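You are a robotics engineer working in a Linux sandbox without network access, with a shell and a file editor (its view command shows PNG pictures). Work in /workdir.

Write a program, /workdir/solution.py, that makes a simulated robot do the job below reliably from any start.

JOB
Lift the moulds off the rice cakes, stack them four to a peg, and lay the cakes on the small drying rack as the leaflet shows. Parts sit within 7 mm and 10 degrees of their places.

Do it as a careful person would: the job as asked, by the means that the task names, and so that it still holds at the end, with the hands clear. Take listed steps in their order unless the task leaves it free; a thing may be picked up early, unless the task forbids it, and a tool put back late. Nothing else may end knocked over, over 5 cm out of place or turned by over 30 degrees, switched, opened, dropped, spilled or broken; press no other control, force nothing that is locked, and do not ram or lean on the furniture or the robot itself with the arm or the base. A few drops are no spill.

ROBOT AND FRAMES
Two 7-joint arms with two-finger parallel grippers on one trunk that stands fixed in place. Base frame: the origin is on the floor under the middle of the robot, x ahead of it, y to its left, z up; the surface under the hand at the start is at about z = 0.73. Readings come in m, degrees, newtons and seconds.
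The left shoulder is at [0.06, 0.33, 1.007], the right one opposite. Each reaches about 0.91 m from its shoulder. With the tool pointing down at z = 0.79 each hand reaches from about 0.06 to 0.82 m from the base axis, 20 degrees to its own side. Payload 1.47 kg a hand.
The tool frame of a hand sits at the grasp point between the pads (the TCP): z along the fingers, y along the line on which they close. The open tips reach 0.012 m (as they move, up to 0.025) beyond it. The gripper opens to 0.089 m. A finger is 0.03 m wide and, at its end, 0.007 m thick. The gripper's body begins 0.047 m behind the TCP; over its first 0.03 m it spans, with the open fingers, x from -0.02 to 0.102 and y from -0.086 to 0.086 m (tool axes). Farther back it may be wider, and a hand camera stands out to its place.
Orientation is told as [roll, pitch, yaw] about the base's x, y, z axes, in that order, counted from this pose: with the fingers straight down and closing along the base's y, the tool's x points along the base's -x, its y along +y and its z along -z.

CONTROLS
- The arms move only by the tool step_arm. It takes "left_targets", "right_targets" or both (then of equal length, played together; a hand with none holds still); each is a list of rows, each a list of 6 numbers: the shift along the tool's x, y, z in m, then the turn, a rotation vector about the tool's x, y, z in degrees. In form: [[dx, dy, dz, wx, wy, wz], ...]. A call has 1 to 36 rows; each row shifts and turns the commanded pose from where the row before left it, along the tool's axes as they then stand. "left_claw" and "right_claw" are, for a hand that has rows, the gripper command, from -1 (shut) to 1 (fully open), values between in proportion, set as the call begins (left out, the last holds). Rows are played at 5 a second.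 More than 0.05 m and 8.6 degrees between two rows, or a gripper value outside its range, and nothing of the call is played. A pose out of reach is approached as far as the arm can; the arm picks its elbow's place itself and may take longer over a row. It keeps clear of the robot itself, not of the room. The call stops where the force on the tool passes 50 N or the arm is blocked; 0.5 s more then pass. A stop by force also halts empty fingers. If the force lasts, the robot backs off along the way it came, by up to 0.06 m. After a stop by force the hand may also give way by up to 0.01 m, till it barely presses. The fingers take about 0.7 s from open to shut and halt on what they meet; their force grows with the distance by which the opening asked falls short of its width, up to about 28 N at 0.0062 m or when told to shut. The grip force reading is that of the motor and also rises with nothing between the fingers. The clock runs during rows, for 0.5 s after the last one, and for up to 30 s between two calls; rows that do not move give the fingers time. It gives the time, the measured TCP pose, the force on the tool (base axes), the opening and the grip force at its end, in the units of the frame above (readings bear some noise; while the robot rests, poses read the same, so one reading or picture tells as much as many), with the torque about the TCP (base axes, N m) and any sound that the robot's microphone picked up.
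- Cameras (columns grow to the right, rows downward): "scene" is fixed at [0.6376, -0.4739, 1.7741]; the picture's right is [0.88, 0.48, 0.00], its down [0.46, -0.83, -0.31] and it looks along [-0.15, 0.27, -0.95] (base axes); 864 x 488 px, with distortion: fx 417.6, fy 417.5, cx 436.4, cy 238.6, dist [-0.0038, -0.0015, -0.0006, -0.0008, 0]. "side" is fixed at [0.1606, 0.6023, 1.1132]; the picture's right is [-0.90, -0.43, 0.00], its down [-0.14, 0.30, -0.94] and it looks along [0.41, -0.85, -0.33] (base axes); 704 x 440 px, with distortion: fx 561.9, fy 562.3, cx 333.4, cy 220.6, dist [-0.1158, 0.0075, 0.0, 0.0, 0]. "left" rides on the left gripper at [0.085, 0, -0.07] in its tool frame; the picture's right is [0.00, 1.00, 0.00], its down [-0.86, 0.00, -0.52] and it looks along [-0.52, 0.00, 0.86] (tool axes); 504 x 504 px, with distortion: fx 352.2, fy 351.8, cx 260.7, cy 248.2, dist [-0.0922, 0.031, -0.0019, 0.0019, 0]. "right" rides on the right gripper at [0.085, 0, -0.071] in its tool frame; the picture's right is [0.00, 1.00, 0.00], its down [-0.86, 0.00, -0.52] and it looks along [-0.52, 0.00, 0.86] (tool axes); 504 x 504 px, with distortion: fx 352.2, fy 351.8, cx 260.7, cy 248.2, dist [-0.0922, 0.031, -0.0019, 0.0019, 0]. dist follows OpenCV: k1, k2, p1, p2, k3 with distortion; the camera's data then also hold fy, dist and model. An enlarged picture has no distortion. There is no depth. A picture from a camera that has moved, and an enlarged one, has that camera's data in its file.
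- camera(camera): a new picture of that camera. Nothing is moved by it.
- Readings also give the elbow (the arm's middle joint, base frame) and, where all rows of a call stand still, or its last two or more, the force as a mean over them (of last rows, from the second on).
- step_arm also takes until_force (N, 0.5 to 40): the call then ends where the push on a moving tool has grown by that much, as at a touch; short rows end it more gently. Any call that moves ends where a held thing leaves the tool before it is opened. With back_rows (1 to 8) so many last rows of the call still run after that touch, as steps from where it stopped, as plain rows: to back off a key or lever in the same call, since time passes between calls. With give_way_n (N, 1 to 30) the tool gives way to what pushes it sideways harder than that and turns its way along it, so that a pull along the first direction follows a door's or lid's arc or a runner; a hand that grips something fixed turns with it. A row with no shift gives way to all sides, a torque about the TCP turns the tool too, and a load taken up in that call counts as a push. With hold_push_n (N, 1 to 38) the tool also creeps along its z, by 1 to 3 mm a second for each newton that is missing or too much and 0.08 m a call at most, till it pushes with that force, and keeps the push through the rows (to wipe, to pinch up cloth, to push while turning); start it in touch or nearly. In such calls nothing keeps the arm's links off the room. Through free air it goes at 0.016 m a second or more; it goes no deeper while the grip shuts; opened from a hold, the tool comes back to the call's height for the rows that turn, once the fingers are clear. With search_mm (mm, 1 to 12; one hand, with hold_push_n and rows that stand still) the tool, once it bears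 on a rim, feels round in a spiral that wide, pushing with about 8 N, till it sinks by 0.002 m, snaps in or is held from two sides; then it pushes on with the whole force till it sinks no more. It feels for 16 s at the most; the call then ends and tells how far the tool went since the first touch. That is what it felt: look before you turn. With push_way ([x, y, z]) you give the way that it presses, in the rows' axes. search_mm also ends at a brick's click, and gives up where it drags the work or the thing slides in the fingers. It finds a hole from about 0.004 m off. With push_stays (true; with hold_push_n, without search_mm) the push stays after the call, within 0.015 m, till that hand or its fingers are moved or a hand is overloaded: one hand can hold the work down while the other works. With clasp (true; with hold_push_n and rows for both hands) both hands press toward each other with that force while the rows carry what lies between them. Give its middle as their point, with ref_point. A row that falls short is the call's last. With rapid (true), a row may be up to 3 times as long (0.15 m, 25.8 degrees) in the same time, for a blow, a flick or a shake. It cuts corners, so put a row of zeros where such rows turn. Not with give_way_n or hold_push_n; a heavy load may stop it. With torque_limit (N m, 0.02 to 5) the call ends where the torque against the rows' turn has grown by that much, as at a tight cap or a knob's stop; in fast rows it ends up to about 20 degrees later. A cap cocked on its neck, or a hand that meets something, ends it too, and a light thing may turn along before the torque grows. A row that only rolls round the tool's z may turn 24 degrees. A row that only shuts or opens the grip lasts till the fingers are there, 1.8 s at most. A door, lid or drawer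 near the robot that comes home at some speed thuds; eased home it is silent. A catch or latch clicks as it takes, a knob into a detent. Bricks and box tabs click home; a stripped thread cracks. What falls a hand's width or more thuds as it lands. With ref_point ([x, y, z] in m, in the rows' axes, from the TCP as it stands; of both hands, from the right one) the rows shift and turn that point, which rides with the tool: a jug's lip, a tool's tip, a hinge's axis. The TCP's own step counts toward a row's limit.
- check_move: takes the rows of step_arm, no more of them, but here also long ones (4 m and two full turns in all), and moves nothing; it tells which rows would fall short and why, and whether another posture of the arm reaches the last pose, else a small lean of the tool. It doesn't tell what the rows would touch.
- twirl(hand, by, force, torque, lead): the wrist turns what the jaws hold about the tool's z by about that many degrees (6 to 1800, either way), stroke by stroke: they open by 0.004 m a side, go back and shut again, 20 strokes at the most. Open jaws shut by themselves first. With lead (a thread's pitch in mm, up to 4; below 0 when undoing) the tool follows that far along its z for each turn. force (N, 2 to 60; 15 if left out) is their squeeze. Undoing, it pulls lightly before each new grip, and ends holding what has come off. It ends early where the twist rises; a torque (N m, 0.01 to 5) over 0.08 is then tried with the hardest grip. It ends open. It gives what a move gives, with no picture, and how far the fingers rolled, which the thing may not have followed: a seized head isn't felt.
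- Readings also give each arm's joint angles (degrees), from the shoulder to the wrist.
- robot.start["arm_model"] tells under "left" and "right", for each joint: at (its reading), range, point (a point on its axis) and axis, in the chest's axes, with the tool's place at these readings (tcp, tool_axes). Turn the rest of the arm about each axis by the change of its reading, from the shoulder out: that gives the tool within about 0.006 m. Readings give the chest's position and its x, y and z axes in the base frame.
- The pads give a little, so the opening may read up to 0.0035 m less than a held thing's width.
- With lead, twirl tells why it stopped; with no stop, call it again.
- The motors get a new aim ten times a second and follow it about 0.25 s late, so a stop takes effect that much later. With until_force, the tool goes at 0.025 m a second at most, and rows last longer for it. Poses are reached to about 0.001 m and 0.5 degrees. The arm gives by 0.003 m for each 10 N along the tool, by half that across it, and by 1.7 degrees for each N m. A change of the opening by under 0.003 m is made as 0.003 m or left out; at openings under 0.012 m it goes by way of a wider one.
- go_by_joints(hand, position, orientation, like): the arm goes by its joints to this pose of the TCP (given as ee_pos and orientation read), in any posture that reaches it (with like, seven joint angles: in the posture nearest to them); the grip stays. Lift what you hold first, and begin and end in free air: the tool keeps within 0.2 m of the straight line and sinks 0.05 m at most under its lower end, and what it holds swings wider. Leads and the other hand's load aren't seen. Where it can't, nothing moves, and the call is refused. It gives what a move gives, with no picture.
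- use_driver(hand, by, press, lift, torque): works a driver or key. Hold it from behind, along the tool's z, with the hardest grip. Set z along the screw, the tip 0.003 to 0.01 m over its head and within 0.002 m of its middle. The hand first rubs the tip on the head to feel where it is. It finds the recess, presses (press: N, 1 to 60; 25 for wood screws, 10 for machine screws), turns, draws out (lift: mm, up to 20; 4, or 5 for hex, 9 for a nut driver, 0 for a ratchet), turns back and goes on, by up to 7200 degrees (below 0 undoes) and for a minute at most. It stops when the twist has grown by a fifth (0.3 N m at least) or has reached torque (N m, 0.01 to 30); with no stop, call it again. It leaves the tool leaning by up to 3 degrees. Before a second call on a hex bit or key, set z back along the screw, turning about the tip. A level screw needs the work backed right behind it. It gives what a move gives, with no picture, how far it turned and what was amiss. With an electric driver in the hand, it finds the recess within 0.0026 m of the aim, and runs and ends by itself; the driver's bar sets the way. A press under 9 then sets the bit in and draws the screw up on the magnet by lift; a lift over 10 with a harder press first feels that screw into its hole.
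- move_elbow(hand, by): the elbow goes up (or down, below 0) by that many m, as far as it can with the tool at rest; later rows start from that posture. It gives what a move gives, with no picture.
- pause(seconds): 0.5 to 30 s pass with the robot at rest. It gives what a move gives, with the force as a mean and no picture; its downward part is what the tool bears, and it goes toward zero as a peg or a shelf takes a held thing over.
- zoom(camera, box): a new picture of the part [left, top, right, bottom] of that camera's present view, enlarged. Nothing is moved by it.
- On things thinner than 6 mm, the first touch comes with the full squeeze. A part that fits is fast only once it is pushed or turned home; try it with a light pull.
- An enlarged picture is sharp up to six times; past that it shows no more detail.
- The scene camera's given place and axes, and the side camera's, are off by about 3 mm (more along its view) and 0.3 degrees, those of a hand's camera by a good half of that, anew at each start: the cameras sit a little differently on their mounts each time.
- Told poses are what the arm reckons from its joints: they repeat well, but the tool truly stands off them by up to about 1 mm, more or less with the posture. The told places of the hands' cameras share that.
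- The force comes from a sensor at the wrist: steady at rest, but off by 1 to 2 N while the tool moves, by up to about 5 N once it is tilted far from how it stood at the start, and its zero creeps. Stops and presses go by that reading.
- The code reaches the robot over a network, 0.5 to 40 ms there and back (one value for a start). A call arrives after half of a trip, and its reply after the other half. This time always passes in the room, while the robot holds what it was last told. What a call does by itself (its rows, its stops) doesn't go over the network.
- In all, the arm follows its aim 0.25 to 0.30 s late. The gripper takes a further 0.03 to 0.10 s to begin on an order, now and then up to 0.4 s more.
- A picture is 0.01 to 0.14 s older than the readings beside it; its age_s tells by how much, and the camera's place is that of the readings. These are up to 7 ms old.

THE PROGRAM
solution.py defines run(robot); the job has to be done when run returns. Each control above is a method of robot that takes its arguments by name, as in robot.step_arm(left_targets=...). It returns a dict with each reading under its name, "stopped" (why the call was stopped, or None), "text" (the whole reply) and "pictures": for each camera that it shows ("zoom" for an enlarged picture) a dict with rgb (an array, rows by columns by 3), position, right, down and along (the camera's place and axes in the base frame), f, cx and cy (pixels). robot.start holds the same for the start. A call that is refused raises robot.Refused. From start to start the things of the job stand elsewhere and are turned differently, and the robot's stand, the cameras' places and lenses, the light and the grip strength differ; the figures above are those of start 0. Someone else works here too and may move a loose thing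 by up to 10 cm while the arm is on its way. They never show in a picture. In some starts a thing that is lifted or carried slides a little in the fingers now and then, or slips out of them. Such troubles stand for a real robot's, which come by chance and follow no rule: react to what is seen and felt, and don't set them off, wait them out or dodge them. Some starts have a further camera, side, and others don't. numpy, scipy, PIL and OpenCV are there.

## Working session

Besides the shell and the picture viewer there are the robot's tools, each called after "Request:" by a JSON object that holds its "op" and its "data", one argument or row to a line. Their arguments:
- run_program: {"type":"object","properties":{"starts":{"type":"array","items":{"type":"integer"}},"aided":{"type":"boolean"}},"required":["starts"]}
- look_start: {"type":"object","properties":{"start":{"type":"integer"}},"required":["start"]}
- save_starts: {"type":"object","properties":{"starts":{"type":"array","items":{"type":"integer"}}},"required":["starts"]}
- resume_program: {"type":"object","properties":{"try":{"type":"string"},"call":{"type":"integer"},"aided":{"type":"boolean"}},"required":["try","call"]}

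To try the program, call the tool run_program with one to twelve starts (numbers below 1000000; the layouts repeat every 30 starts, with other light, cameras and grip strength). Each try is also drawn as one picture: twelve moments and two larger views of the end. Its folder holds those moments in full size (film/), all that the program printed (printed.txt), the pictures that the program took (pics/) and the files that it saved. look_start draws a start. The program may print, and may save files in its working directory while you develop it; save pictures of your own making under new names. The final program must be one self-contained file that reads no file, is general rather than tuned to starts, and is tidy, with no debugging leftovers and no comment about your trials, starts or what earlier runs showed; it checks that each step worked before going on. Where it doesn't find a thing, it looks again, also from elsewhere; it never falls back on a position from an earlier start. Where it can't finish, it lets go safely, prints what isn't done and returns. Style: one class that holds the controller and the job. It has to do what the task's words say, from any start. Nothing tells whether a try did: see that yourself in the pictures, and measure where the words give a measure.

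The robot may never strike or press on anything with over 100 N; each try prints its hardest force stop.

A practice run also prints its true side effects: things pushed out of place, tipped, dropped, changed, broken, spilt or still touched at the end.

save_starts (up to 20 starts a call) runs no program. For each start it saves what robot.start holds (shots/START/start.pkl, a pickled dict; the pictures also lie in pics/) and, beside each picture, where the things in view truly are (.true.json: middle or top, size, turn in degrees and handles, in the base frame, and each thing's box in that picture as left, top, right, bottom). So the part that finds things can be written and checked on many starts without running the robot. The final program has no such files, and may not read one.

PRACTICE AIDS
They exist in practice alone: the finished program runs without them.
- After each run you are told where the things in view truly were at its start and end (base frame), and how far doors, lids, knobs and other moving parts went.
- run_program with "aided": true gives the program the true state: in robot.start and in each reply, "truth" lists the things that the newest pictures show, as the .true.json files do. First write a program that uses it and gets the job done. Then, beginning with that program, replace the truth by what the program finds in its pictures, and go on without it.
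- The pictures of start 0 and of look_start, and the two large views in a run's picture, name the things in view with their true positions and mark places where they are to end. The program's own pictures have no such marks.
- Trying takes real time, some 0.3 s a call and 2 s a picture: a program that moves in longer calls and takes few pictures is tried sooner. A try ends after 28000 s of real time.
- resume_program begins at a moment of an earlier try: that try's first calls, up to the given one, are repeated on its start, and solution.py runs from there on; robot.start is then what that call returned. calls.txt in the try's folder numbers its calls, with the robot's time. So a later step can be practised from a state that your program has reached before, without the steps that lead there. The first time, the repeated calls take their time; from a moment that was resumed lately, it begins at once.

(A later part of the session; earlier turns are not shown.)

```bash
cd /workdir; sed -n 800,1170p w/job.py
```

```text
            inner = self.outline(view, places, shape.radius - gaps, top, top)
            outer = self.outline(view, places, shape.radius + gaps, base, top)
        else:
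            gaps = np.array([0.001, 0.003, 0.005])
            inner, outer = (self.outline(view, places, shape.radius - 0.001 + side * gaps, base, top - 0.006)
                            for side in (-1, 1))
        seen = self.sample(view, view.free, np.hstack([inner, outer])).min(1) > 0.99
        return self.sample(view, tint, inner).mean(1) - self.sample(view, tint, outer).mean(1), seen

    def cake_kind(self, view, place, base):
        """A cake's colour, taken between the grains, where bright light does not bleach it."""
        top = self.at_height(place + np.linspace(0.003, 0.015, 7)[:, None, None] * self.CIRCLE,
                             base + self.CAKE.height)
        seen = self.sample(view, view.free, top) > 0.99
        if seen.mean() < 0.3:
            return None
        light, warm, purple = (self.sample(view, image, top)[seen] for image in (view.light, view.warm, view.purple))
        shaded = light <= max(np.percentile(light, 15), 5.25)
        warm, purple = np.median(warm[shaded]), np.median(purple[shaded])
        if purple > 0.13:
            return "black" if purple - warm > 0.33 else "pink"
        return "white" if purple > -0.15 and -0.25 < warm < 0.25 else None

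    def sight_radius(self, view):
        return 1.1 * (view.position[2] - self.TABLE)

    def blobs(self, view, tint, radii):
        """Places where a tint is stronger between the first two radii than between the last two."""
        step = 0.002
        places = view.position[:2] + self.grid(np.full(2, self.sight_radius(view) + 0.04), step)
        points = self.at_height(places, 0.02)
        seen = self.sample(view, view.free, points)
        values = self.sample(view, tint, points) * seen
        distance = np.linalg.norm(self.grid((0.04, 0.04), step), axis=-1)
        means, usable = [], self.apart(places, view.position) < self.sight_radius(view)
        for inner, outer in zip(radii, radii[1:]):
            band = ((distance >= inner) & (distance < outer)).astype(np.float32)
            share = cv2.filter2D(seen, -1, band / band.sum())
            means.append(cv2.filter2D(values, -1, band / band.sum()) / (share + 1e-3))
            usable &= share > 0.5
        score = (means[0] - means[1]) * usable
        return places[(score > 0.15) & (score == cv2.dilate(score, np.ones((17, 17))))]

    def fit_part(self, view, name, tint, guess):
        shape, base = self.shape(name), self.support(guess)

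        def score(places):
            steps, seen = self.outline_steps(view, tint, shape, places, base)
            return (np.clip(steps, -0.3, 1) * seen).sum(-1) / (seen.sum(-1) + 5)

        kind = "mould" if name == "mould" else self.cake_kind(view, guess, base)
        if (name, kind) not in self.TINTED:
            return None
        place = self.best_fit(score, guess, (0.003, 0.003), 4)
        steps, seen = self.outline_steps(view, tint, shape, place[None], base)
        if seen.mean() < 0.6:
            return None
        least_quartile, least_mean = self.CONTRASTS[name]
        if np.percentile(steps[seen], 25) < least_quartile or steps[seen].mean() < least_mean:
            return None
        doubt = (view.position[2] - self.TABLE + self.apart(place, view.position)) / seen.mean() ** 2
        return Record(kind=kind, shape=shape, place=place, base=base, doubt=doubt)

    def parts_in(self, view):
        found = []
        for name, tint in self.tints(view).items():
            for guess in self.blobs(view, tint, self.shape(name).bands):
                part = self.fit_part(view, name, tint, guess)
                if part and not self.twin(part, found):
                    found.append(part)
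        return found

    def twin(self, part, others):
        return next((other for other in others
                     if other.kind == part.kind and self.apart(other.place, part.place) < 0.02), None)

    def in_plain_sight(self, view, part):
        points = self.outline(view, part.place[None], np.array([0.012, 0.031]), part.base, part.base + 0.015)
        return (self.apart(part.place, view.position) < self.sight_radius(view) - 0.02
                and self.sample(view, view.free, points).mean() > 0.8)

    def update_parts(self, view):
        """Take in the parts that a view shows, and forget those that it shows to be gone."""
        for peg in self.to_base(self.rack, self.PEGS):
            self.hide_post(view, peg, self.MOULD.radius + 0.002, self.RACK_TOP, self.PEG_TOP)
        found = self.parts_in(view)
        self.parts = [part for part in self.parts if self.twin(part, found) or not self.in_plain_sight(view, part)]
        for new in found:
            old = self.twin(new, self.parts)
            if old is None:
                self.parts.append(new)
            elif new.doubt < 1.15 * old.doubt or self.apart(new.place, old.place) > 0.008:
                vars(old).update(vars(new))

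    def mould_edges(self, view, middles, axes, gap):
        """How well the rims of moulds, given by their middles and axes, fit the picture's edges."""
        middles, spokes = middles[:, None], self.CIRCLE @ axes[..., :2, :]
        up = axes[..., 2:, :] * self.MOULD.height / 2
        outer, inner = self.MOULD.radius, self.MOULD.radius - self.MOULD_WALL
        facing = ((view.position - middles - outer * spokes) * spokes).sum(-1, keepdims=True) > 0
        return sum(self.edge_strength(view, middles + end + radius * spokes, gap * spokes)
                   for radius, end in ((outer, up), (inner, up), (np.where(facing, outer, inner), -up)))

    def measure_held_mould(self, view):
        """Find where the mould sits between the fingers, and the tool's tilt that levels it."""
        def strength(tries, gap):
            axes = self.tool_axes(0, tries[:, 3]) @ view.tool.T
            return self.mould_edges(view, view.tcp + tries[:, :3] @ view.tool.T, axes, gap)

        held = self.held
        expected = np.r_[held.offset, held.tilt]
        best, _ = max((self.fit_edges(strength, expected + (0, 0, 0, turn), (0.003, 0.001, 0.003, 6))
                       for turn in (0, -16, 16, -32, 32)), key=lambda fit: fit[1])
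        # A freshly taken mould usually sits as it was gripped, so the typical difference is the camera's error.
        if held.fresh:
            held.arm.fit_errors.append(np.clip(best - expected, -self.FIT_ERROR, self.FIT_ERROR))
        held.offset, held.tilt, held.fresh = best[:3], best[3], False
        self.hide_held(view)
        # Across the line of sight the peg is seen with the same error, which then cancels.
        error, sight = np.median(held.arm.fit_errors, 0), held.offset - self.CAMERA
        held.offset, held.tilt = held.offset - sight * (error[:3] @ sight) / (sight @ sight), held.tilt - error[3]

    def still_held(self, view):
        """Tell by the grip's force, and for a soft cake by its colour and grain too."""
        force = self.read(self.held.arm, "grasp_force")
        if self.held.kind == "mould":
            return force > 3 and self.read(self.held.arm, "grip_width") > self.MOULD.tight + 0.0015
        middle = view.tcp + view.tool @ self.held.offset
        place, base = middle[:2], middle[2] - self.TABLE - self.CAKE.height / 2
        top = self.at_height(place + self.grid((0.013, 0.013), 0.001), base + self.CAKE.height)
        grain = np.median(self.sample(view, np.abs(view.light - self.blur(view.light, 5)), top))
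        return force > 1.0 or (grain > 0.025 and self.cake_kind(view, place, base) == self.held.kind)

    # ------------------------------------------------------------------ moving a part

    def approach(self, route):
        """Come down on a part in stages, looking at each; tell whether the fingers are around it."""
        arm, part, pose = route.arm, route.part, route.pose
        offset = self.grip_offsets(part.shape, pose[4])
        self.travel(arm, self.raised(pose), part.shape.wide)
        part.doubt = np.inf
        for lift, step in ((self.CLOSE_LOOK, 0.012), (0.0, 0.004)):
            self.update_parts(self.look(arm))
            pose = self.tool_poses(self.at_height(part.place, part.base + part.shape.height / 2), offset, *pose[3:])
            if not (any(other is part for other in self.loose_parts(part.kind))
                    and self.apart(pose, arm.pose) < 0.015
                    and self.clearance(pose, part.shape.wide, part) > -0.001):
                return False
            if self.descend(arm, self.raised(pose, lift), self.CAKE.guard, step) > 0.004:
                return False
        return True

    def descend(self, arm, pose, guard, step):
        """Go straight down to a pose, allowing for the arm's sag and stopping at a touch; return the height left."""
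        aim = pose + np.r_[arm.pose[:3] - self.measured(arm)[0], 0, 0]
        self.move(arm, np.r_[aim[:2], arm.pose[2], aim[3:]], aim, guard=guard, step=step)
        return self.measured(arm)[0][2] - pose[2]

    def pick(self, route):
        """Take a part and lift it; tell whether it has come along."""
        arm, part = route.arm, route.part
        if not self.approach(route):
            return False
        self.set_jaws(arm, part.shape.tight)
        self.parts = [other for other in self.parts if other is not part]
        self.held = Record(arm=arm, kind=part.kind, shape=part.shape, tilt=route.pose[4], fresh=True,
                           offset=self.grip_offsets(part.shape, route.pose[4]))
        self.rise(arm)
        return self.check_load() is not None

    def put_pose(self, spot):
        """The best pose that holds the carried part level at a spot, if there is one."""
        held = self.held
        if abs(held.tilt) > 25 or self.blocked(spot, held.shape):
            return None
        poses, cost = self.stances(held.arm, spot, held.shape, held.shape.loose,
                                   np.array([held.tilt]), held.offset[None])
        cost = cost[0] + np.abs(poses[0, :, 3] - held.arm.pose[3]) / 60
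        return poses[0, cost.argmin()] if np.isfinite(cost.min()) else None

    def held_pose(self, spot, yaw):
        middle = self.at_height(spot.place, spot.base + self.held.shape.height / 2)
        return self.tool_poses(middle, self.held.offset, yaw, self.held.tilt)

    def check_load(self):
        """Look at the carried part; return the view past it, or None if it has slipped out."""
        view = self.look(self.held.arm)
        if not self.still_held(view):
            self.held = None
            return None
        if self.held.kind == "mould":
            self.measure_held_mould(view)
        else:
            self.hide_held(view)
        return view

    def lower(self, pose, slack=0.012):
        """Lower the carried part by feel, and let go if it has arrived."""
        arm, shape = self.held.arm, self.held.shape
        if self.descend(arm, pose, shape.guard, 0.004) > slack:
            return False
        self.set_jaws(arm, shape.loose)
        self.held = None
        self.rise(arm)
        return True

    def deliver(self, slot):
        """Bring the carried part to its slot, following the rack if it has been moved."""
        arm, wary = self.held.arm, True
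        for _ in range(8):
            pose = self.put_pose(self.spot(slot))
            if pose is None:
                return False
            arrived = self.travel(arm, self.raised(pose))
            view = self.check_load()
            if view is None:
                return False
            if not arrived:
                continue
            if not self.track_rack(view) and wary:
                wary = not self.rack_stayed()
                continue
            spot = self.spot(slot)
            if slot.kind == "mould":
                spot.place = self.locate_peg(view, spot.place)
            self.update_parts(view)
            pose = self.held_pose(spot, pose[3])
            if self.put_pose(spot) is None or abs(pose[4] - arm.pose[4]) > 4:
                continue
            if slot.kind == "mould":
                pose[2] = max(pose[2] - 0.001, self.TABLE + self.PEG_TOP - self.PALM + 0.0015)
            else:
                self.descend(arm, self.raised(pose, self.CLOSE_LOOK), self.CAKE.guard, 0.012)
                view = self.check_load()
                if view is None:
                    return False
                if not self.track_rack(view) and wary:
                    wary = False
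                    continue
            if self.lower(pose):
                return True
        return False

    def spare_spots(self):
        """Free spots in the trays, and for a mould on the mat, those in reach of both arms first."""
        cells = self.grid((0.08, 0.04), 0.02).reshape(-1, 2)
        frames = self.trays + [self.mat_frame()] * (self.held.kind == "mould")
        places = [place for frame in frames for place in self.to_base(frame, cells)
                  if not self.in_the_way(place, Record(radius=0.045))]
        places.sort(key=lambda place: max(self.apart(place, arm.shoulder) for arm in self.arms))
        return [Record(place=place, base=self.support(place)) for place in places]

    def set_aside(self):
        """Put the carried part down on a free spot, or at worst on whatever is under it."""
        arm = self.held.arm
        self.held.tilt = np.clip(self.held.tilt, -16, 16)
        for _ in range(4):
            spot, pose = next(((spot, pose) for spot in self.spare_spots()
                               if (pose := self.put_pose(spot)) is not None), (None, None))
            if spot is None:
                break
            arrived = self.travel(arm, self.raised(pose))
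            view = self.check_load()
            if view is None:
                return
            self.held.tilt = pose[4]
            self.update_parts(view)
            if arrived and not self.blocked(spot, self.held.shape) and self.lower(pose):
                break
        if self.held:
            self.lower(self.held_pose(Record(place=arm.pose[:2], base=0.0), arm.pose[3]), np.inf)
        self.update_parts(self.look(arm))

    def transfer(self, route):
        """Move one part and see where it has ended."""
        if not self.pick(route):
            self.failed_picks.append(route.pose)
            self.survey(route.part.place)
        elif route.slot and self.deliver(route.slot):
            if route.slot.kind == "mould":
                self.stacks[route.slot.peg] += 1
                self.count_moulds(route.slot.peg)
            elif self.track_rack(view := self.look(route.arm)):
                self.update_parts(view)
            else:
                self.survey_rack()
        elif self.held:
            self.set_aside()

    # ------------------------------------------------------------------ the job

    def search(self, kind):
        """Look around, farther and farther, until every part of a kind is accounted for."""
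        hand = next((arm for arm in self.arms if arm.name == self.active), self.arms[1]).pose[:2]
        middles = sorted((frame[:2] for frame in (self.rack, *self.trays)), key=lambda place: self.apart(place, hand))
        steps = [(self.scan, hand)] + [(self.survey, place) for place in middles]
        steps += [(self.count_moulds, peg) for peg in range(len(self.PEGS)) if kind == "mould"]
        steps += [(self.scan, place + way)
                  for way in ((-0.17, 0), (0.15, 0), (0, 0.17), (0, -0.1)) for place in middles]
        for step, target in steps:
            if self.missing(kind):
                step(target)

    def inspect(self):
        """Measure everything on the rack afresh."""
        self.survey_rack()
        for peg in range(len(self.PEGS)):
            self.count_moulds(peg)
        for part in self.parts:
            part.doubt = np.inf
        for side in (-0.07, 0.07):
            view = self.look_over(self.to_base(self.rack, self.MAT_MIDDLE + (side, 0)), 0.24)
            if view and self.track_rack(view):
                self.update_parts(view)

    def prepare(self):
        """Find the trays, the rack and the parts; failing that, try again with the arms moved aside."""
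        cameras = [camera for camera in ("scene", "side") if camera in self.robot.start["pictures"]]
        for places in ((), ((0.42, 0.50), (0.30, -0.50)), ((0.36, 0.25), (0.36, -0.25))):
            for arm, place in zip(self.arms, np.array(places)):
                self.move(arm, np.r_[self.at_height(place, 0.28), arm.pose[3], 0])
            for camera in cameras:
                if (self.find_layout(self.view(camera, self.robot.camera(camera=camera)["pictures"][camera]))
                        and all(self.survey_tray(*side) for side in enumerate(self.arms)) and self.survey_rack()):
                    return True
        return False

    def next_route(self):
        """The next transfer in the leaflet's order, after a search for parts that are missing."""
        for kind in self.KINDS:
            if self.missing(kind) > self.written_off.get(kind, 0):
                self.search(kind)
                self.written_off[kind] = self.missing(kind)
            if self.open_slots(kind) and self.loose_parts(kind):
                if route := self.plan(kind) or self.plan_clearing(kind):
                    return route
        return None

    def work(self):
        """Do the job, inspect it, and mend what is wanting, less fussily in each round."""
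        for tolerance in self.TOLERANCES:
            self.tolerance, self.written_off = tolerance, {}
            while self.transfers < self.MAX_TRANSFERS and (route := self.next_route()):
                self.transfers += 1
                self.transfer(route)
            self.inspect()
            if not any(map(self.open_slots, self.KINDS)):
                return

    def finish(self):
        if self.held:
            self.set_aside()
        for arm in self.arms:
            if arm.name == self.active:
                self.park(arm)

    def run(self):
        for stage in (lambda: self.prepare() and self.work(), self.finish):
            try:
                stage()
            except self.robot.Refused as refusal:
                print(f"The robot refused a call: {refusal}")
        undone = [f"{len(self.open_slots(kind))} {kind}" for kind in self.KINDS if self.open_slots(kind)]
        print("Not in place: " + ", ".join(undone) if undone else "All moulds are stacked and all cakes laid out.")


def run(robot):
    RiceCakeJob(robot).run()
```

```bash
cd /workdir; cat w/dbg.py w/mk.sh w/sum.sh w/off.py w/u23.py; ls runs
```

```text
# ===== debug harness =====
import time, pickle, copy, traceback
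np.set_printoptions(precision=3, suppress=True, linewidth=220)
LOG = open('log.txt', 'w', buffering=1)
def log(*a): print(*a, file=LOG)
class Debug(RiceCakeJob):
    n = 0; all_truth = {}
    def move(self, arm, *g, **k):
        ok = super().move(arm, *g, **k); r = self.reading; place, _ = self.measured(arm)
        extra = [(q, r[q]) for q in r if not q.startswith(('left_', 'right_', 'chest', 'stopped')) and 'allow' not in q and q not in ('text', 'clock', 'pictures', 'truth')]
        log(f"    mv {arm.name[0]} t={r['clock']} {g[-1]} {'ok' if ok else 'SHORT'} err{((place - g[-1][:3]) * 1000).round(1)} F{self.read(arm, 'wrist_force')} w{self.read(arm, 'grip_width')} g{self.read(arm, 'grasp_force')} J{np.round(self.read(arm, 'joint angles')).astype(int)}", k, r['stopped'] or '', extra or '')
        return ok
    def set_jaws(self, arm, o):
        super().set_jaws(arm, o); log(f"    jaws w{self.read(arm, 'grip_width')} g{self.read(arm, 'grasp_force')} F{self.read(arm, 'wrist_force')}")
    def look(self, arm):
        v = super().look(arm); self.n += 1; r = self.reading; p = dict(r['pictures'][arm.name]); rgb = p.pop('rgb')
        tag = traceback.extract_stack()[-2].name
        cv2.imwrite(f'{self.n:03d}_{tag}.jpg', rgb[..., ::-1], [cv2.IMWRITE_JPEG_QUALITY, 97, cv2.IMWRITE_JPEG_SAMPLING_FACTOR, cv2.IMWRITE_JPEG_SAMPLING_FACTOR_444])
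        state = {k: getattr(self, k) for k in ('trays', 'borders', 'parts', 'casts', 'stacks', 'rack', 'held', 'arms')}
        pickle.dump(dict(p, cur={k: x for k, x in r.items() if k not in ('pictures', 'arm_model')}, truth=r.get('truth'), hand=arm.name, tag=tag, state=state), open(f'{self.n:03d}_{tag}.pkl', 'wb'))
        note = ''
        if r.get('truth'):
            self.all_truth = {k: t for k, t in self.all_truth.items() if not any(self.apart(np.array(u['centre']), np.array(t['centre'])) < .02 for u in r['truth'])} | {(t['name'], tuple(t['centre'])): t for t in r['truth']}
            for t in r['truth']:
                c = np.array(t['centre'])
                if 'rack' in t['name']: self.true_rack = np.r_[c[:2], np.radians(t['yaw'])]
                elif np.linalg.norm(c - v.tcp) < 0.045 and self.held: note += f" true-in-hand {t['name'][:5]} {((c - v.tcp) @ v.tool * 1000).round(1)} tilt {t['tilt']}"
        log(f'  look {self.n} {tag} {arm.name}' + note)
        return v
    def match(self, image, pattern, frame, turns, step):
        f, q = super().match(image, pattern, frame, turns, step); self.lastfit = q
        if pattern is self.weave: log(f'    weave fit {q:.2f} shift {((f[:2] - frame[:2]) * 1000).round(1)} {np.degrees(f[2] - frame[2]):.1f}')
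        else: log(f'    outline {f} fit {q:.2f}')
        return f, q
    def update_parts(self, v):
        before = list(self.parts); super().update_parts(v)
        if self.weave is not None and not hasattr(self, 'saved'): self.saved = 1; np.save('weave.npy', self.weave)
        new = [p for p in self.parts if not any(p is q for q in before)]; gone = [p for p in before if not any(p is q for q in self.parts)]
        f = lambda L: ' '.join(f'{p.kind}{p.place}' for p in L)
        if new or gone: log('    parts', '+ ' + f(new) if new else '', '- ' + f(gone) if gone else '')
    def find_layout(self, v):
        r = super().find_layout(v); log('  find_layout', r, self.rack, self.trays)
        if ZOOM and r and v.camera == 'scene':
            c = self.project(v, self.at_height(self.rack[:2] + (0.2, 0), 0.06))
            try: cv2.imwrite('leaf.png', self.robot.zoom(camera='scene', box=[int(c[0] - 70), max(int(c[1] - 55), 0), int(c[0] + 70), int(c[1] + 55)])['pictures']['zoom']['rgb'][..., ::-1])
            except Exception as e: log('zoom', e)
        return r
    def still_held(self, v):
        r = super().still_held(v)
        if not r: log('LOST', self.held.kind)
        return r
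    def measure_held_mould(self, v):
        was = np.r_[self.held.offset * 1000, self.held.tilt].round(1); super().measure_held_mould(v); log('    in hand', was, '->', np.r_[self.held.offset * 1000, self.held.tilt].round(1))
    drops = 0
    def deliver(self, slot):
        if not hasattr(self, 'rng'): self.rng = np.random.default_rng(int(self.robot.start['pictures']['scene']['rgb'].sum()))
        pose = self.put_pose(self.spot(slot)); arm = self.held.arm
        if pose is not None and self.drops < MAX_DROPS and self.rng.random() < DROP:
            self.drops += 1; share = self.rng.uniform(0.1, 0.95)
            self.move(arm, arm.pose + share * (self.raised(pose) - arm.pose)); log('DROP', self.held.kind, arm.pose, 'share %.2f' % share)
            self.set_jaws(arm, self.held.shape.loose); self.set_jaws(arm, self.held.shape.tight)
            self.check_load()
            if not self.held: return False
        r = super().deliver(slot); log('  deliver ->', r); return r
    def locate_peg(self, v, g):
        r = super().locate_peg(v, g); log('    peg top', ((r - g) * 1000).round(1), 'NOT FOUND' if r is g else ''); return r
    def transfer(self, r):
        log(f'TRANSFER {r.part.kind} {r.part.place} {r.arm.name} cost {r.cost:.1f} pose {r.pose} slot {r.slot and r.slot.local} t={self.reading["clock"]}')
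        true = [np.array(t['centre'][:2]) for t in self.all_truth.values() if r.part.kind[:4] in t['name'] and self.apart(np.array(t['centre']), r.part.place) < .015]
        was = r.part.place; super().transfer(r)
        if true: log('  PICK err planned', ((was - true[0]) * 1000).round(1), 'final', ((r.part.place - true[0]) * 1000).round(1))
        if r.slot and r.slot.kind != 'mould':
            s = self.spot(r.slot).place; near = [p for p in self.parts if self.apart(p.place, s) < 0.03]
            true = [(self.to_local(self.true_rack, np.array(t['centre'])) - r.slot.local, t['tilt']) for t in self.reading.get('truth') or [] if 'cake' in t['name'] and self.apart(np.array(t['centre']), s) < 0.03]
            log('  RESULT seen', [((self.to_local(self.rack, p.place) - r.slot.local) * 1000).round(1) for p in near], 'true', [((e * 1000).round(1), t) for e, t in true])
def wrap(name):
    def f(self, *a, **k):
        if name in ('search', 'inspect', 'set_aside', 'survey_rack', 'plan_clearing', 'survey'): log(name.upper(), a)
        r = getattr(RiceCakeJob, name)(self, *a, **k); log(f'  {name} -> {(r * 1000).round(1) if name == "calibrate" else bool(r) if name == "plan_clearing" else r}', self.stacks if name == 'count_moulds' else ''); return r
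    setattr(Debug, name, f)
for name in ('pick', 'count_moulds', 'search', 'inspect', 'set_aside', 'survey_rack', 'survey_tray', 'raise_elbow', 'calibrate', 'stack_in', 'plan_clearing', 'survey', 'approach'): wrap(name)
def run(robot):
    j = Debug(robot)
    try: j.run()
    except Exception: log(traceback.format_exc()); print(traceback.format_exc()[-600:])
    log('END', j.reading['clock'], [(s.kind[0], ((j.to_local(j.rack, p.place) - s.local) * 1000).round(1).tolist()) for s in j.slots if s.kind != 'mould' and (p := j.occupant(s))])
ZOOM = None
DROP, MAX_DROPS = 0.25, 5
cd /workdir; cat w/job.py w/dbg.py > solution.py
# usage: sum.sh run-number
cd /workdir
for d in runs/$1_start*; do echo "== $d $(grep -c TRANSFER $d/log.txt) transfers; $(grep END $d/log.txt | cut -c1-12) $(cat $d/printed.txt | tail -2 | cut -c1-150)"; grep -n "DROP\|LOST\|SEARCH\|SET_ASIDE\|PLAN_CLEARING\|SURVEY (\|-> False\|Traceback\|held thing\|blocked\|50 N" $d/log.txt | sed -e 's/mv \(.\) t=\([0-9.]*\).*\(held thing\|blocked\|50 N\).*/mv \1 \2 \3/' | cut -c1-90 | head -${2:-12}; done
"""offline helpers for job.py"""
import sys; sys.path.insert(0,'/workdir/w')
import job,pickle,json,time,numpy as np,cv2
from job import RiceCakeJob as J, Record
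from data import *
import layouts
np.set_printoptions(precision=3,suppress=True,linewidth=200)
def start(i): return pickle.load(open(f'/workdir/shots/{i}/start.pkl','rb'))
class Bot:
    class Refused(Exception): pass
    def __init__(s,st): s.start=st; s.pic=None
    def camera(s,camera): return dict(s.pic['cur'],pictures={camera:s.pic})
def rack_of(p):
    for t in p['truth']:
        if 'rack' in t['name']: return np.r_[t['centre'][:2], np.radians(t['yaw'])]
def seen(j,p):
    j.robot.pic=p; return j.look([a for a in j.arms if a.name==p['hand']][0])

def true_trays(T):
    out=[]
    for sg in (1,-1):
        P=np.array([p for k,p in T['cakes'] if sg*(p[1]-T['rack'][1])>0]); v=np.linalg.svd(P-P.mean(0))[2][0]; v*=np.sign(v[0]); out.append(np.r_[P.mean(0),np.arctan2(v[1],v[0])])
    return out
"""prototype: seeds + 5-DoF mould fit"""
from off import *
import glob
from multiprocessing import Pool
from scipy.spatial.transform import Rotation
np.set_printoptions(precision=1)
PICS=[(22,12),(22,25),(22,47),(25,17),(25,36),(25,41),(25,94),(26,37),(26,59),(26,104),(26,115),(27,22),(27,207),(27,212),(28,17),(28,37),(28,80),(28,102),(29,12),(29,22),(29,44),(29,66),(29,98),(26,60)]
def load(i,n,run='015'):
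    d=f'/workdir/runs/{run}_start{i}'; f=glob.glob(f'{d}/{n:03d}_*.pkl')[0]; p=pickle.load(open(f,'rb')); p['rgb']=cv2.imread(f[:-3]+'jpg')[...,::-1].copy()
    j=J(Bot(start(i%30))); vars(j).update(p['state']); return j,p,seen(j,p)
def axes_of(lean): return Rotation.from_rotvec(np.c_[lean[:,1],-lean[:,0],0*lean[:,0]]).as_matrix().swapaxes(1,2)
def fit(j,v,g):
    c=j.at_height(g,.02); ray=c-v.position; ways=np.vstack([np.eye(3)[:2],ray/ray[2]])
    f=lambda P,gap:j.mould_edges(v,c+P[:,:3]@ways,axes_of(P[:,3:]),gap)
    best=max((j.fit_edges(f,(0,0,0,*l),(.003,.003,.006,.15,.15)) for l in [(0,0),*(.45*j.CIRCLE[::10])]),key=lambda r:r[1])
    return c+best[0][:3]@ways,best[0][3:],best[1]
def one(a):
    j,p,v=load(*a); T=j.tints(v)['mould']; im=p['rgb'][...,::-1].copy(); txt=''
    for peg in j.to_base(j.rack,j.PEGS): j.hide_post(v,peg,.0315,.018,.092)
    for g in j.blobs(v,T,j.MOULD.bands):
        q=j.project(v,j.at_height(g,.02)).astype(int)
        if j.fit_part(v,'mould',T,g): cv2.circle(im,tuple(q),4,(0,255,0),-1); continue
        t=time.time(); m,l,s=fit(j,v,g); t=time.time()-t; A=axes_of(l[None])[0]
        rim=m+A[2]*.0075+.028*j.CIRCLE@A[:2]; tint=j.sample(v,T,rim)
        for r in j.project(v,rim): cv2.circle(im,tuple(np.round(r).astype(int)),1,(0,0,255),-1)
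        cv2.putText(im,f'{s:.1f} {tint.mean():.1f}',tuple(q-[25,0]),0,.5,(0,255,255),2)
        tr=[x for x in p['truth'] if 'mould' in x['name'] and j.apart(np.array(x['centre']),m)<.03]
        txt+=f"{a} s{s:.2f} tint {tint.mean():.2f} z{(m[2]-.73)*1000:.0f} lean {np.degrees(np.linalg.norm(l)):.0f} "+(f"err {(m-tr[0]['centre'])*1000} true tilt {tr[0]['tilt']}" if tr else '')+f' {t:.1f}s\n'
    return im[:400,52:452],txt
if __name__=='__main__':
    R=Pool(2).map(one,PICS); print(''.join(r[1] for r in R)); I=[r[0] for r in R]
    cv2.imwrite('/tmp/a.png',np.vstack([np.hstack(I[k:k+5]+[I[0]*0]*(5-len(I[k:k+5]))) for k in range(0,25,5)]))
003_start0
004_start0
005_start1
006_start0
007_start0
008_start0
008_start2
008_start7
009_start0
009_start2
009_start7
010_start0
010_start1
010_start3
010_start4
010_start5
010_start7
011_start3
012_start3
012_start8
013_start10
013_start11
013_start12
013_start13
013_start14
013_start15
013_start16
013_start9
014_start17
014_start18
014_start19
014_start20
014_start21
014_start22
014_start23
014_start24
015_start22
015_start25
015_start26
015_start27
015_start28
015_start29
```

```bash
cd /workdir; cp w/job.py solution.py; python3 -c "import solution"
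```

```text
(no output)
```

Request:
{"op": "run_program", "data": {
  "starts": [30,31,32,36]
}}

```text
start 30: the program ran to its end; ended at 749 s after 430 calls; force stops 0; side effects: none; picture: runs/016_start30/film.png
truly, at the start (base frame, m): small drying rack middle [0.646, -0.18, 0.776], turned 90.0 degrees; white rice cake middle [0.477, 0.159, 0.742], turned -92.0 degrees; pink rice cake middle [0.474, 0.073, 0.742], turned -25.0 degrees; black rice cake middle [0.563, 0.156, 0.742], turned 42.0 degrees; deep ring mould middle [0.563, 0.156, 0.74], turned -92.0 degrees; white rice cake middle [0.56, 0.07, 0.742], turned 109.0 degrees; deep ring mould middle [0.56, 0.07, 0.74], turned -92.0 degrees; pink rice cake middle [0.649, 0.153, 0.742], turned 176.0 degrees; deep ring mould middle [0.649, 0.153, 0.74], turned -92.0 degrees; black rice cake middle [0.646, 0.067, 0.742], turned -117.0 degrees; deep ring mould middle [0.646, 0.067, 0.74], turned -92.0 degrees; pink rice cake middle [0.533, -0.43, 0.742], turned -55.0 degrees; white rice cake middle [0.522, -0.515, 0.742], turned 12.0 degrees; white rice cake middle [0.619, -0.441, 0.742], turned 79.0 degrees; deep ring mould middle [0.619, -0.441, 0.74], turned -97.0 degrees; black rice cake middle [0.608, -0.526, 0.742], turned 146.0 degrees
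truly, at the end (base frame, m): small drying rack middle [0.646, -0.18, 0.776], turned 90.0 degrees; white rice cake middle [0.752, -0.285, 0.753], turned -128.0 degrees; pink rice cake middle [0.682, -0.145, 0.753], turned -22.0 degrees; black rice cake middle [0.613, -0.285, 0.753], turned 40.0 degrees; deep ring mould middle [0.537, -0.251, 0.771], turned -83.0 degrees; white rice cake middle [0.751, -0.215, 0.753], turned 87.0 degrees; deep ring mould middle [0.537, -0.251, 0.756], turned -92.0 degrees; pink rice cake middle [0.683, -0.076, 0.753], turned 175.0 degrees; deep ring mould middle [0.537, -0.109, 0.786], turned -95.0 degrees; black rice cake middle [0.611, -0.074, 0.753], turned -167.0 degrees; deep ring mould middle [0.536, -0.111, 0.771], turned -100.0 degrees; pink rice cake middle [0.683, -0.215, 0.753], turned -48.0 degrees; white rice cake middle [0.751, -0.077, 0.753], turned 54.0 degrees; white rice cake middle [0.751, -0.145, 0.753], turned 67.0 degrees; deep ring mould middle [0.537, -0.11, 0.756], turned -98.0 degrees; black rice cake middle [0.613, -0.145, 0.753], turned 125.0 degrees
All moulds are stacked and all cakes laid out.

start 31: the program ran to its end; ended at 775 s after 448 calls; force stops 0; side effects: none; picture: runs/016_start31/film.png
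truly, at the start (base frame, m): small drying rack middle [0.487, -0.229, 0.776], turned -79.0 degrees; white rice cake middle [0.352, 0.151, 0.742], turned -78.0 degrees; pink rice cake middle [0.37, 0.067, 0.742], turned -11.0 degrees; black rice cake middle [0.436, 0.169, 0.742], turned 56.0 degrees; deep ring mould middle [0.436, 0.169, 0.74], turned -78.0 degrees; white rice cake middle [0.454, 0.085, 0.742], turned 123.0 degrees; deep ring mould middle [0.454, 0.085, 0.74], turned -78.0 degrees; pink rice cake middle [0.52, 0.187, 0.742], turned -170.0 degrees; deep ring mould middle [0.52, 0.187, 0.74], turned -78.0 degrees; black rice cake middle [0.538, 0.103, 0.742], turned -103.0 degrees; deep ring mould middle [0.538, 0.103, 0.74], turned -78.0 degrees; pink rice cake middle [0.361, -0.526, 0.742], turned -50.0 degrees; white rice cake middle [0.357, -0.612, 0.742], turned 17.0 degrees; white rice cake middle [0.447, -0.53, 0.742], turned 84.0 degrees; deep ring mould middle [0.447, -0.53, 0.74], turned -92.0 degrees; black rice cake middle [0.443, -0.616, 0.742], turned 151.0 degrees
truly, at the end (base frame, m): small drying rack middle [0.487, -0.229, 0.776], turned -79.0 degrees; white rice cake middle [0.366, -0.146, 0.753], turned -85.0 degrees; pink rice cake middle [0.433, -0.132, 0.753], turned -6.0 degrees; black rice cake middle [0.541, -0.326, 0.753], turned -4.0 degrees; deep ring mould middle [0.609, -0.277, 0.786], turned -81.0 degrees; white rice cake middle [0.391, -0.284, 0.753], turned 147.0 degrees; deep ring mould middle [0.582, -0.14, 0.801], turned -74.0 degrees; pink rice cake middle [0.473, -0.339, 0.753], turned -168.0 degrees; deep ring mould middle [0.609, -0.278, 0.756], turned -83.0 degrees; black rice cake middle [0.528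, -0.257, 0.753], turned -84.0 degrees; deep ring mould middle [0.582, -0.139, 0.771], turned -81.0 degrees; pink rice cake middle [0.447, -0.201, 0.753], turned -51.0 degrees; white rice cake middle [0.406, -0.351, 0.753], turned -11.0 degrees; white rice cake middle [0.378, -0.215, 0.753], turned 69.0 degrees; deep ring mould middle [0.581, -0.139, 0.786], turned -90.0 degrees; black rice cake middle [0.514, -0.188, 0.753], turned 138.0 degrees
All moulds are stacked and all cakes laid out.

start 32: the program ran to its end; ended at 738 s after 421 calls; force stops 0; side effects: none; picture: runs/016_start32/film.png
truly, at the start (base frame, m): small drying rack middle [0.546, -0.197, 0.776], turned -93.0 degrees; white rice cake middle [0.411, 0.153, 0.742], turned -80.0 degrees; pink rice cake middle [0.426, 0.068, 0.742], turned -13.0 degrees; black rice cake middle [0.496, 0.168, 0.742], turned 54.0 degrees; deep ring mould middle [0.496, 0.168, 0.74], turned -80.0 degrees; white rice cake middle [0.51, 0.083, 0.742], turned 121.0 degrees; deep ring mould middle [0.51, 0.083, 0.74], turned -80.0 degrees; pink rice cake middle [0.581, 0.182, 0.742], turned -172.0 degrees; deep ring mould middle [0.581, 0.182, 0.74], turned -80.0 degrees; black rice cake middle [0.595, 0.097, 0.742], turned -105.0 degrees; deep ring mould middle [0.595, 0.097, 0.74], turned -80.0 degrees; pink rice cake middle [0.444, -0.504, 0.742], turned -48.0 degrees; white rice cake middle [0.444, -0.59, 0.742], turned 19.0 degrees; white rice cake middle [0.53, -0.504, 0.742], turned 86.0 degrees; deep ring mould middle [0.53, -0.504, 0.74], turned -90.0 degrees; black rice cake middle [0.53, -0.59, 0.742], turned 153.0 degrees
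truly, at the end (base frame, m): small drying rack middle [0.546, -0.197, 0.776], turned -93.0 degrees; white rice cake middle [0.448, -0.088, 0.753], turned -87.0 degrees; pink rice cake middle [0.508, -0.3, 0.753], turned 3.0 degrees; black rice cake middle [0.582, -0.164, 0.753], turned 22.0 degrees; deep ring mould middle [0.659, -0.132, 0.801], turned -81.0 degrees; white rice cake middle [0.446, -0.158, 0.753], turned 140.0 degrees; deep ring mould middle [0.653, -0.272, 0.801], turned -80.0 degrees; pink rice cake middle [0.517, -0.091, 0.753], turned -177.0 degrees; deep ring mould middle [0.653, -0.272, 0.786], turned -82.0 degrees; black rice cake middle [0.585, -0.094, 0.753], turned -90.0 degrees; deep ring mould middle [0.651, -0.273, 0.756], turned -76.0 degrees; pink rice cake middle [0.514, -0.161, 0.753], turned -49.0 degrees; white rice cake middle [0.437, -0.296, 0.753], turned -24.0 degrees; white rice cake middle [0.441, -0.227, 0.753], turned 60.0 degrees; deep ring mould middle [0.659, -0.132, 0.786], turned -89.0 degrees; black rice cake middle [0.575, -0.302, 0.753], turned 147.0 degrees
All moulds are stacked and all cakes laid out.

start 36: the program ran to its end; ended at 757 s after 441 calls; force stops 0; side effects: none; picture: runs/016_start36/film.png
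truly, at the start (base frame, m): small drying rack middle [0.511, -0.223, 0.776], turned -170.0 degrees; white rice cake middle [0.41, 0.149, 0.742], turned -90.0 degrees; pink rice cake middle [0.409, 0.063, 0.742], turned -23.0 degrees; black rice cake middle [0.496, 0.149, 0.742], turned 44.0 degrees; deep ring mould middle [0.496, 0.149, 0.74], turned -90.0 degrees; white rice cake middle [0.495, 0.063, 0.742], turned 111.0 degrees; deep ring mould middle [0.495, 0.063, 0.74], turned -90.0 degrees; pink rice cake middle [0.582, 0.149, 0.742], turned 178.0 degrees; deep ring mould middle [0.582, 0.149, 0.74], turned -90.0 degrees; black rice cake middle [0.581, 0.063, 0.742], turned -115.0 degrees; deep ring mould middle [0.581, 0.063, 0.74], turned -90.0 degrees; pink rice cake middle [0.47, -0.527, 0.742], turned -44.0 degrees; white rice cake middle [0.476, -0.613, 0.742], turned 23.0 degrees; white rice cake middle [0.556, -0.522, 0.742], turned 90.0 degrees; deep ring mould middle [0.556, -0.522, 0.74], turned -86.0 degrees; black rice cake middle [0.562, -0.607, 0.742], turned 157.0 degrees
truly, at the end (base frame, m): small drying rack middle [0.511, -0.223, 0.776], turned -170.0 degrees; white rice cake middle [0.527, -0.114, 0.753], turned -62.0 degrees; pink rice cake middle [0.402, -0.207, 0.753], turned -37.0 degrees; black rice cake middle [0.621, -0.239, 0.753], turned 43.0 degrees; deep ring mould middle [0.6, -0.319, 0.786], turned -91.0 degrees; white rice cake middle [0.46, -0.126, 0.753], turned 115.0 degrees; deep ring mould middle [0.462, -0.343, 0.756], turned -88.0 degrees; pink rice cake middle [0.608, -0.17, 0.753], turned -178.0 degrees; deep ring mould middle [0.461, -0.343, 0.786], turned -89.0 degrees; black rice cake middle [0.415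, -0.276, 0.753], turned -106.0 degrees; deep ring mould middle [0.599, -0.32, 0.801], turned -88.0 degrees; pink rice cake middle [0.54, -0.182, 0.753], turned -69.0 degrees; white rice cake middle [0.391, -0.138, 0.753], turned 71.0 degrees; white rice cake middle [0.597, -0.102, 0.753], turned 88.0 degrees; deep ring mould middle [0.6, -0.319, 0.771], turned -86.0 degrees; black rice cake middle [0.483, -0.264, 0.753], turned 157.0 degrees
All moulds are stacked and all cakes laid out.
```

View /workdir/runs/016_start30/film.png

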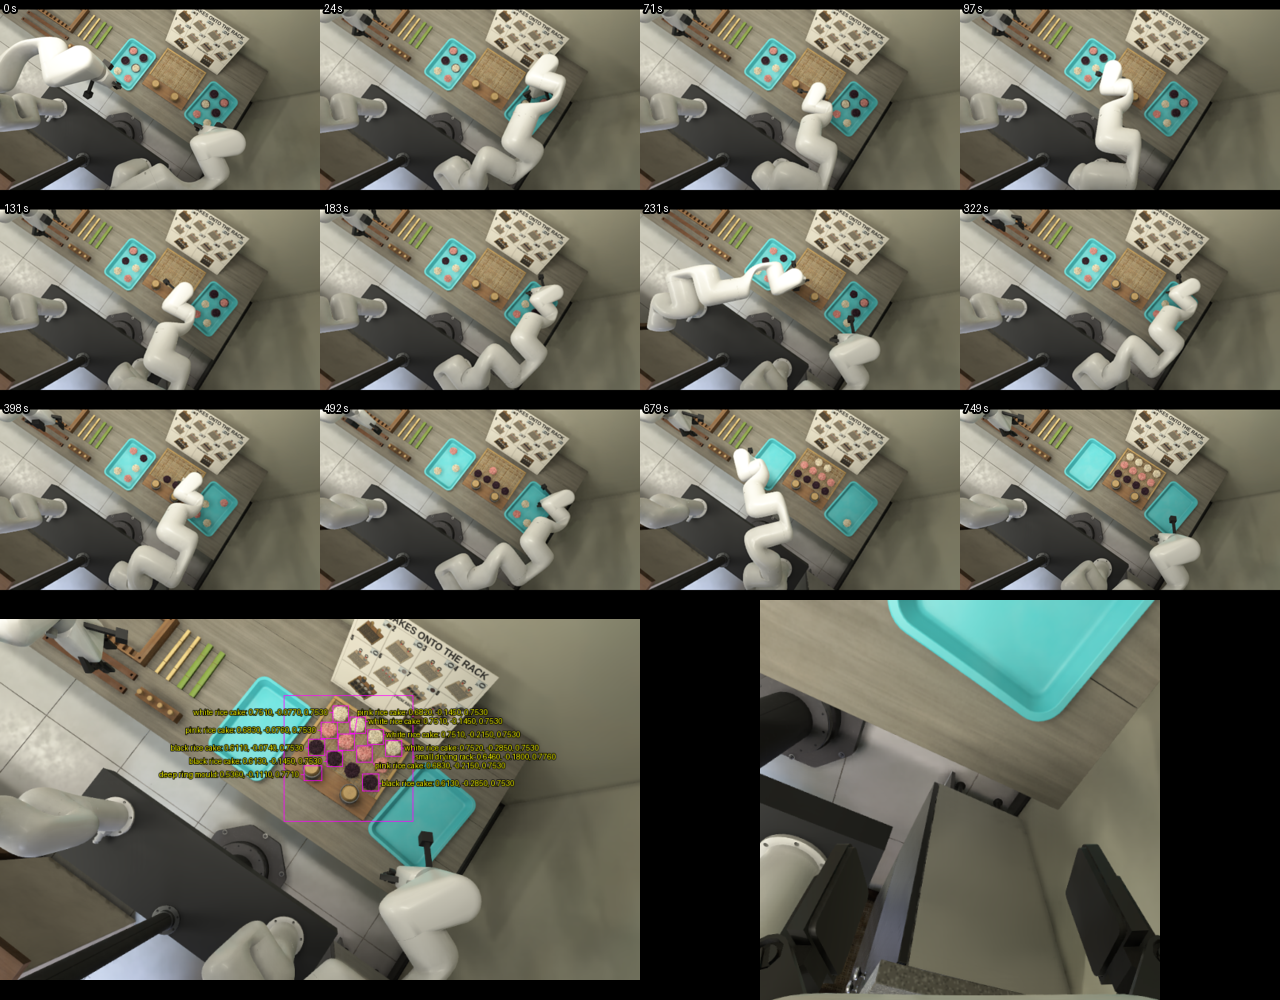

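```bash
cd /workdir; ls runs/016_start30 runs/016_start30/film; ls runs/016_start30/pics | wc -l; df -h . | tail -1
```

```text
runs/016_start30:
calls.txt
film
film.png
pics
printed.txt
solution.py

runs/016_start30/film:
00_0s.png
01_24s.png
02_71s.png
03_97s.png
04_131s.png
05_183s.png
06_231s.png
07_322s.png
08_398s.png
09_492s.png
10_679s.png
11_749s.png
264
/dev/vda        252G  4.5G   77G   6% /
```

```bash
cd /workdir/w; ls -la /tmp/a.png; time python3 u23.py
```

```text
-rw-r--r-- 1 agent agent 6161935 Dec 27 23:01 /tmp/a.png
(22, 12) s1.25 tint 0.12 z-17 lean 34  2.0s
(22, 12) s0.55 tint 0.29 z27 lean 28  2.1s
(22, 12) s1.63 tint 1.00 z10 lean 1  2.1s
(22, 25) s2.43 tint 1.00 z32 lean 6 err [0.2 0.  1.1] true tilt 5 2.1s
(22, 25) s0.53 tint 0.21 z28 lean 27  2.1s
(22, 47) s1.10 tint 0.14 z30 lean 20  2.0s
(22, 47) s0.69 tint 0.08 z28 lean 56  2.0s
(22, 47) s1.15 tint 0.11 z40 lean 21 err [8.6 8.7 8.8] true tilt 5 2.0s
(25, 17) s0.65 tint 0.16 z8 lean 22  2.1s
(25, 17) s0.63 tint 0.92 z6 lean 15  2.1s
(25, 36) s1.50 tint 0.46 z-15 lean 10  2.0s
(25, 36) s1.30 tint 0.19 z-6 lean 11  2.0s
(25, 36) s0.54 tint 0.46 z12 lean 11  2.0s
(25, 36) s0.76 tint 0.23 z63 lean 50  2.1s
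(25, 41) s0.51 tint 0.46 z27 lean 24  2.1s
(25, 41) s0.63 tint 0.84 z30 lean 24  2.1s
(25, 41) s0.58 tint 0.89 z30 lean 24  2.0s
(25, 41) s0.60 tint 0.79 z29 lean 24  2.0s
(25, 41) s0.55 tint 0.14 z11 lean 32  2.1s
(25, 41) s0.47 tint 0.86 z17 lean 42  2.0s
(25, 94) s0.61 tint 0.78 z13 lean 26  2.1s
(25, 94) s0.62 tint 0.81 z5 lean 13  2.1s
(25, 94) s1.51 tint 0.45 z-17 lean 15  2.1s
(25, 94) s0.60 tint 0.81 z12 lean 13  2.1s
(25, 94) s0.87 tint 0.38 z-10 lean 27  2.1s
(25, 94) s0.99 tint 0.13 z-9 lean 34  2.1s
(26, 37) s1.75 tint 0.17 z-18 lean 30  2.1s
(26, 37) s1.63 tint 0.68 z38 lean 10  2.1s
(26, 37) s1.62 tint 0.82 z20 lean 3  2.2s
(26, 37) s0.86 tint 0.05 z16 lean 32  2.2s
(26, 37) s0.59 tint 0.16 z20 lean 32  2.1s
(26, 59) s1.45 tint 1.00 z18 lean 23 err [-1.5 -0.1 -1.2] true tilt 155 2.1s
(26, 59) s0.60 tint 0.20 z3 lean 38  2.1s
(26, 59) s1.14 tint 0.42 z-18 lean 5  2.1s
(26, 104) s1.06 tint 0.09 z20 lean 39  2.1s
(26, 104) s1.36 tint 1.00 z16 lean 24 err [ 0.1  0.8 -3.4] true tilt 155 2.1s
(26, 104) s0.89 tint 0.54 z8 lean 23  2.1s
(26, 104) s1.16 tint 0.12 z-20 lean 33  2.1s
(26, 115) s0.66 tint 0.25 z-2 lean 33  2.0s
(26, 115) s1.66 tint 0.97 z20 lean 24  2.0s
(27, 22) s1.52 tint 0.07 z-12 lean 33  2.1s
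(27, 22) s1.56 tint 1.00 z18 lean 26  2.0s
(27, 207) s1.93 tint 0.27 z5 lean 6  2.1s
(27, 207) s1.41 tint 1.00 z15 lean 26  2.1s
(27, 212) s0.97 tint 0.16 z-23 lean 40  2.1s
(27, 212) s0.63 tint 0.18 z-11 lean 12  2.1s
(28, 37) s1.21 tint 0.05 z-9 lean 28  2.1s
(28, 37) s1.71 tint 0.22 z-15 lean 30  2.1s
(28, 37) s1.86 tint 1.00 z33 lean 2  2.0s
(28, 80) s1.25 tint 0.20 z-20 lean 29  2.1s
(28, 80) s1.68 tint 0.30 z-20 lean 35  2.0s
(28, 80) s1.53 tint 0.08 z-5 lean 25  2.1s
(28, 80) s0.66 tint 0.34 z26 lean 10  2.1s
(28, 102) s1.20 tint 0.08 z-9 lean 31  2.0s
(28, 102) s1.47 tint 0.45 z-5 lean 7  2.0s
(28, 102) s2.01 tint 0.94 z25 lean 29  2.0s
(28, 102) s0.99 tint 0.28 z53 lean 35  2.0s
(29, 12) s1.07 tint 0.69 z-1 lean 6 err [ -3.   -6.4 -10.8] true tilt 0 2.1s
(29, 12) s1.72 tint 0.18 z-25 lean 37  2.0s
(29, 12) s0.48 tint 0.28 z31 lean 22  2.1s
(29, 22) s1.42 tint 1.00 z16 lean 22 err [ 1.5  1.1 -3. ] true tilt 156 2.1s
(29, 22) s0.97 tint 0.23 z31 lean 23 err [ 3.6 -8.4 20.9] true tilt 0 2.1s
(29, 22) s1.64 tint 0.05 z-19 lean 33  2.1s
(29, 44) s1.48 tint 1.00 z18 lean 22 err [ 0.2 -1.1 -1.5] true tilt 156 2.1s
(29, 44) s1.81 tint 1.00 z32 lean 8 err [0.3 0.2 1. ] true tilt 8 2.0s
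(29, 44) s1.33 tint 0.13 z-23 lean 31  1.9s
(29, 44) s1.16 tint 0.15 z-7 lean 28  2.0s
(29, 66) s1.41 tint 0.29 z-12 lean 21  2.0s
(29, 66) s1.69 tint 0.82 z30 lean 42  2.0s
(29, 98) s1.53 tint 0.87 z17 lean 23 err [ 0.7 -0.8 -2. ] true tilt 156 2.0s
(29, 98) s1.42 tint 0.45 z40 lean 12 err [-1.4 -0.2 11.2] true tilt 12 2.0s
(29, 98) s1.50 tint 0.68 z27 lean 10 err [ 1.2 -0.2 -1.7] true tilt 12 1.9s
(29, 98) s1.63 tint 0.93 z24 lean 36 err [ 0.7  0.2 -3.8] true tilt 38 2.0s
(26, 60) s0.95 tint 0.07 z9 lean 34 err [-1.8 -0.3 -1.2] true tilt 0 2.0s
(26, 60) s1.57 tint 0.88 z24 lean 27  2.0s
(26, 60) s0.53 tint 0.67 z13 lean 51  2.0s
(26, 60) s0.58 tint 0.77 z-12 lean 9  2.0s
(26, 60) s0.51 tint 0.79 z-1 lean 45  2.0s
(26, 60) s0.43 tint 0.41 z39 lean 72  2.0s
(26, 60) s1.40 tint 0.15 z-31 lean 41  1.9s

real	1m36.766s
user	2m47.268s
sys	0m0.407s
```

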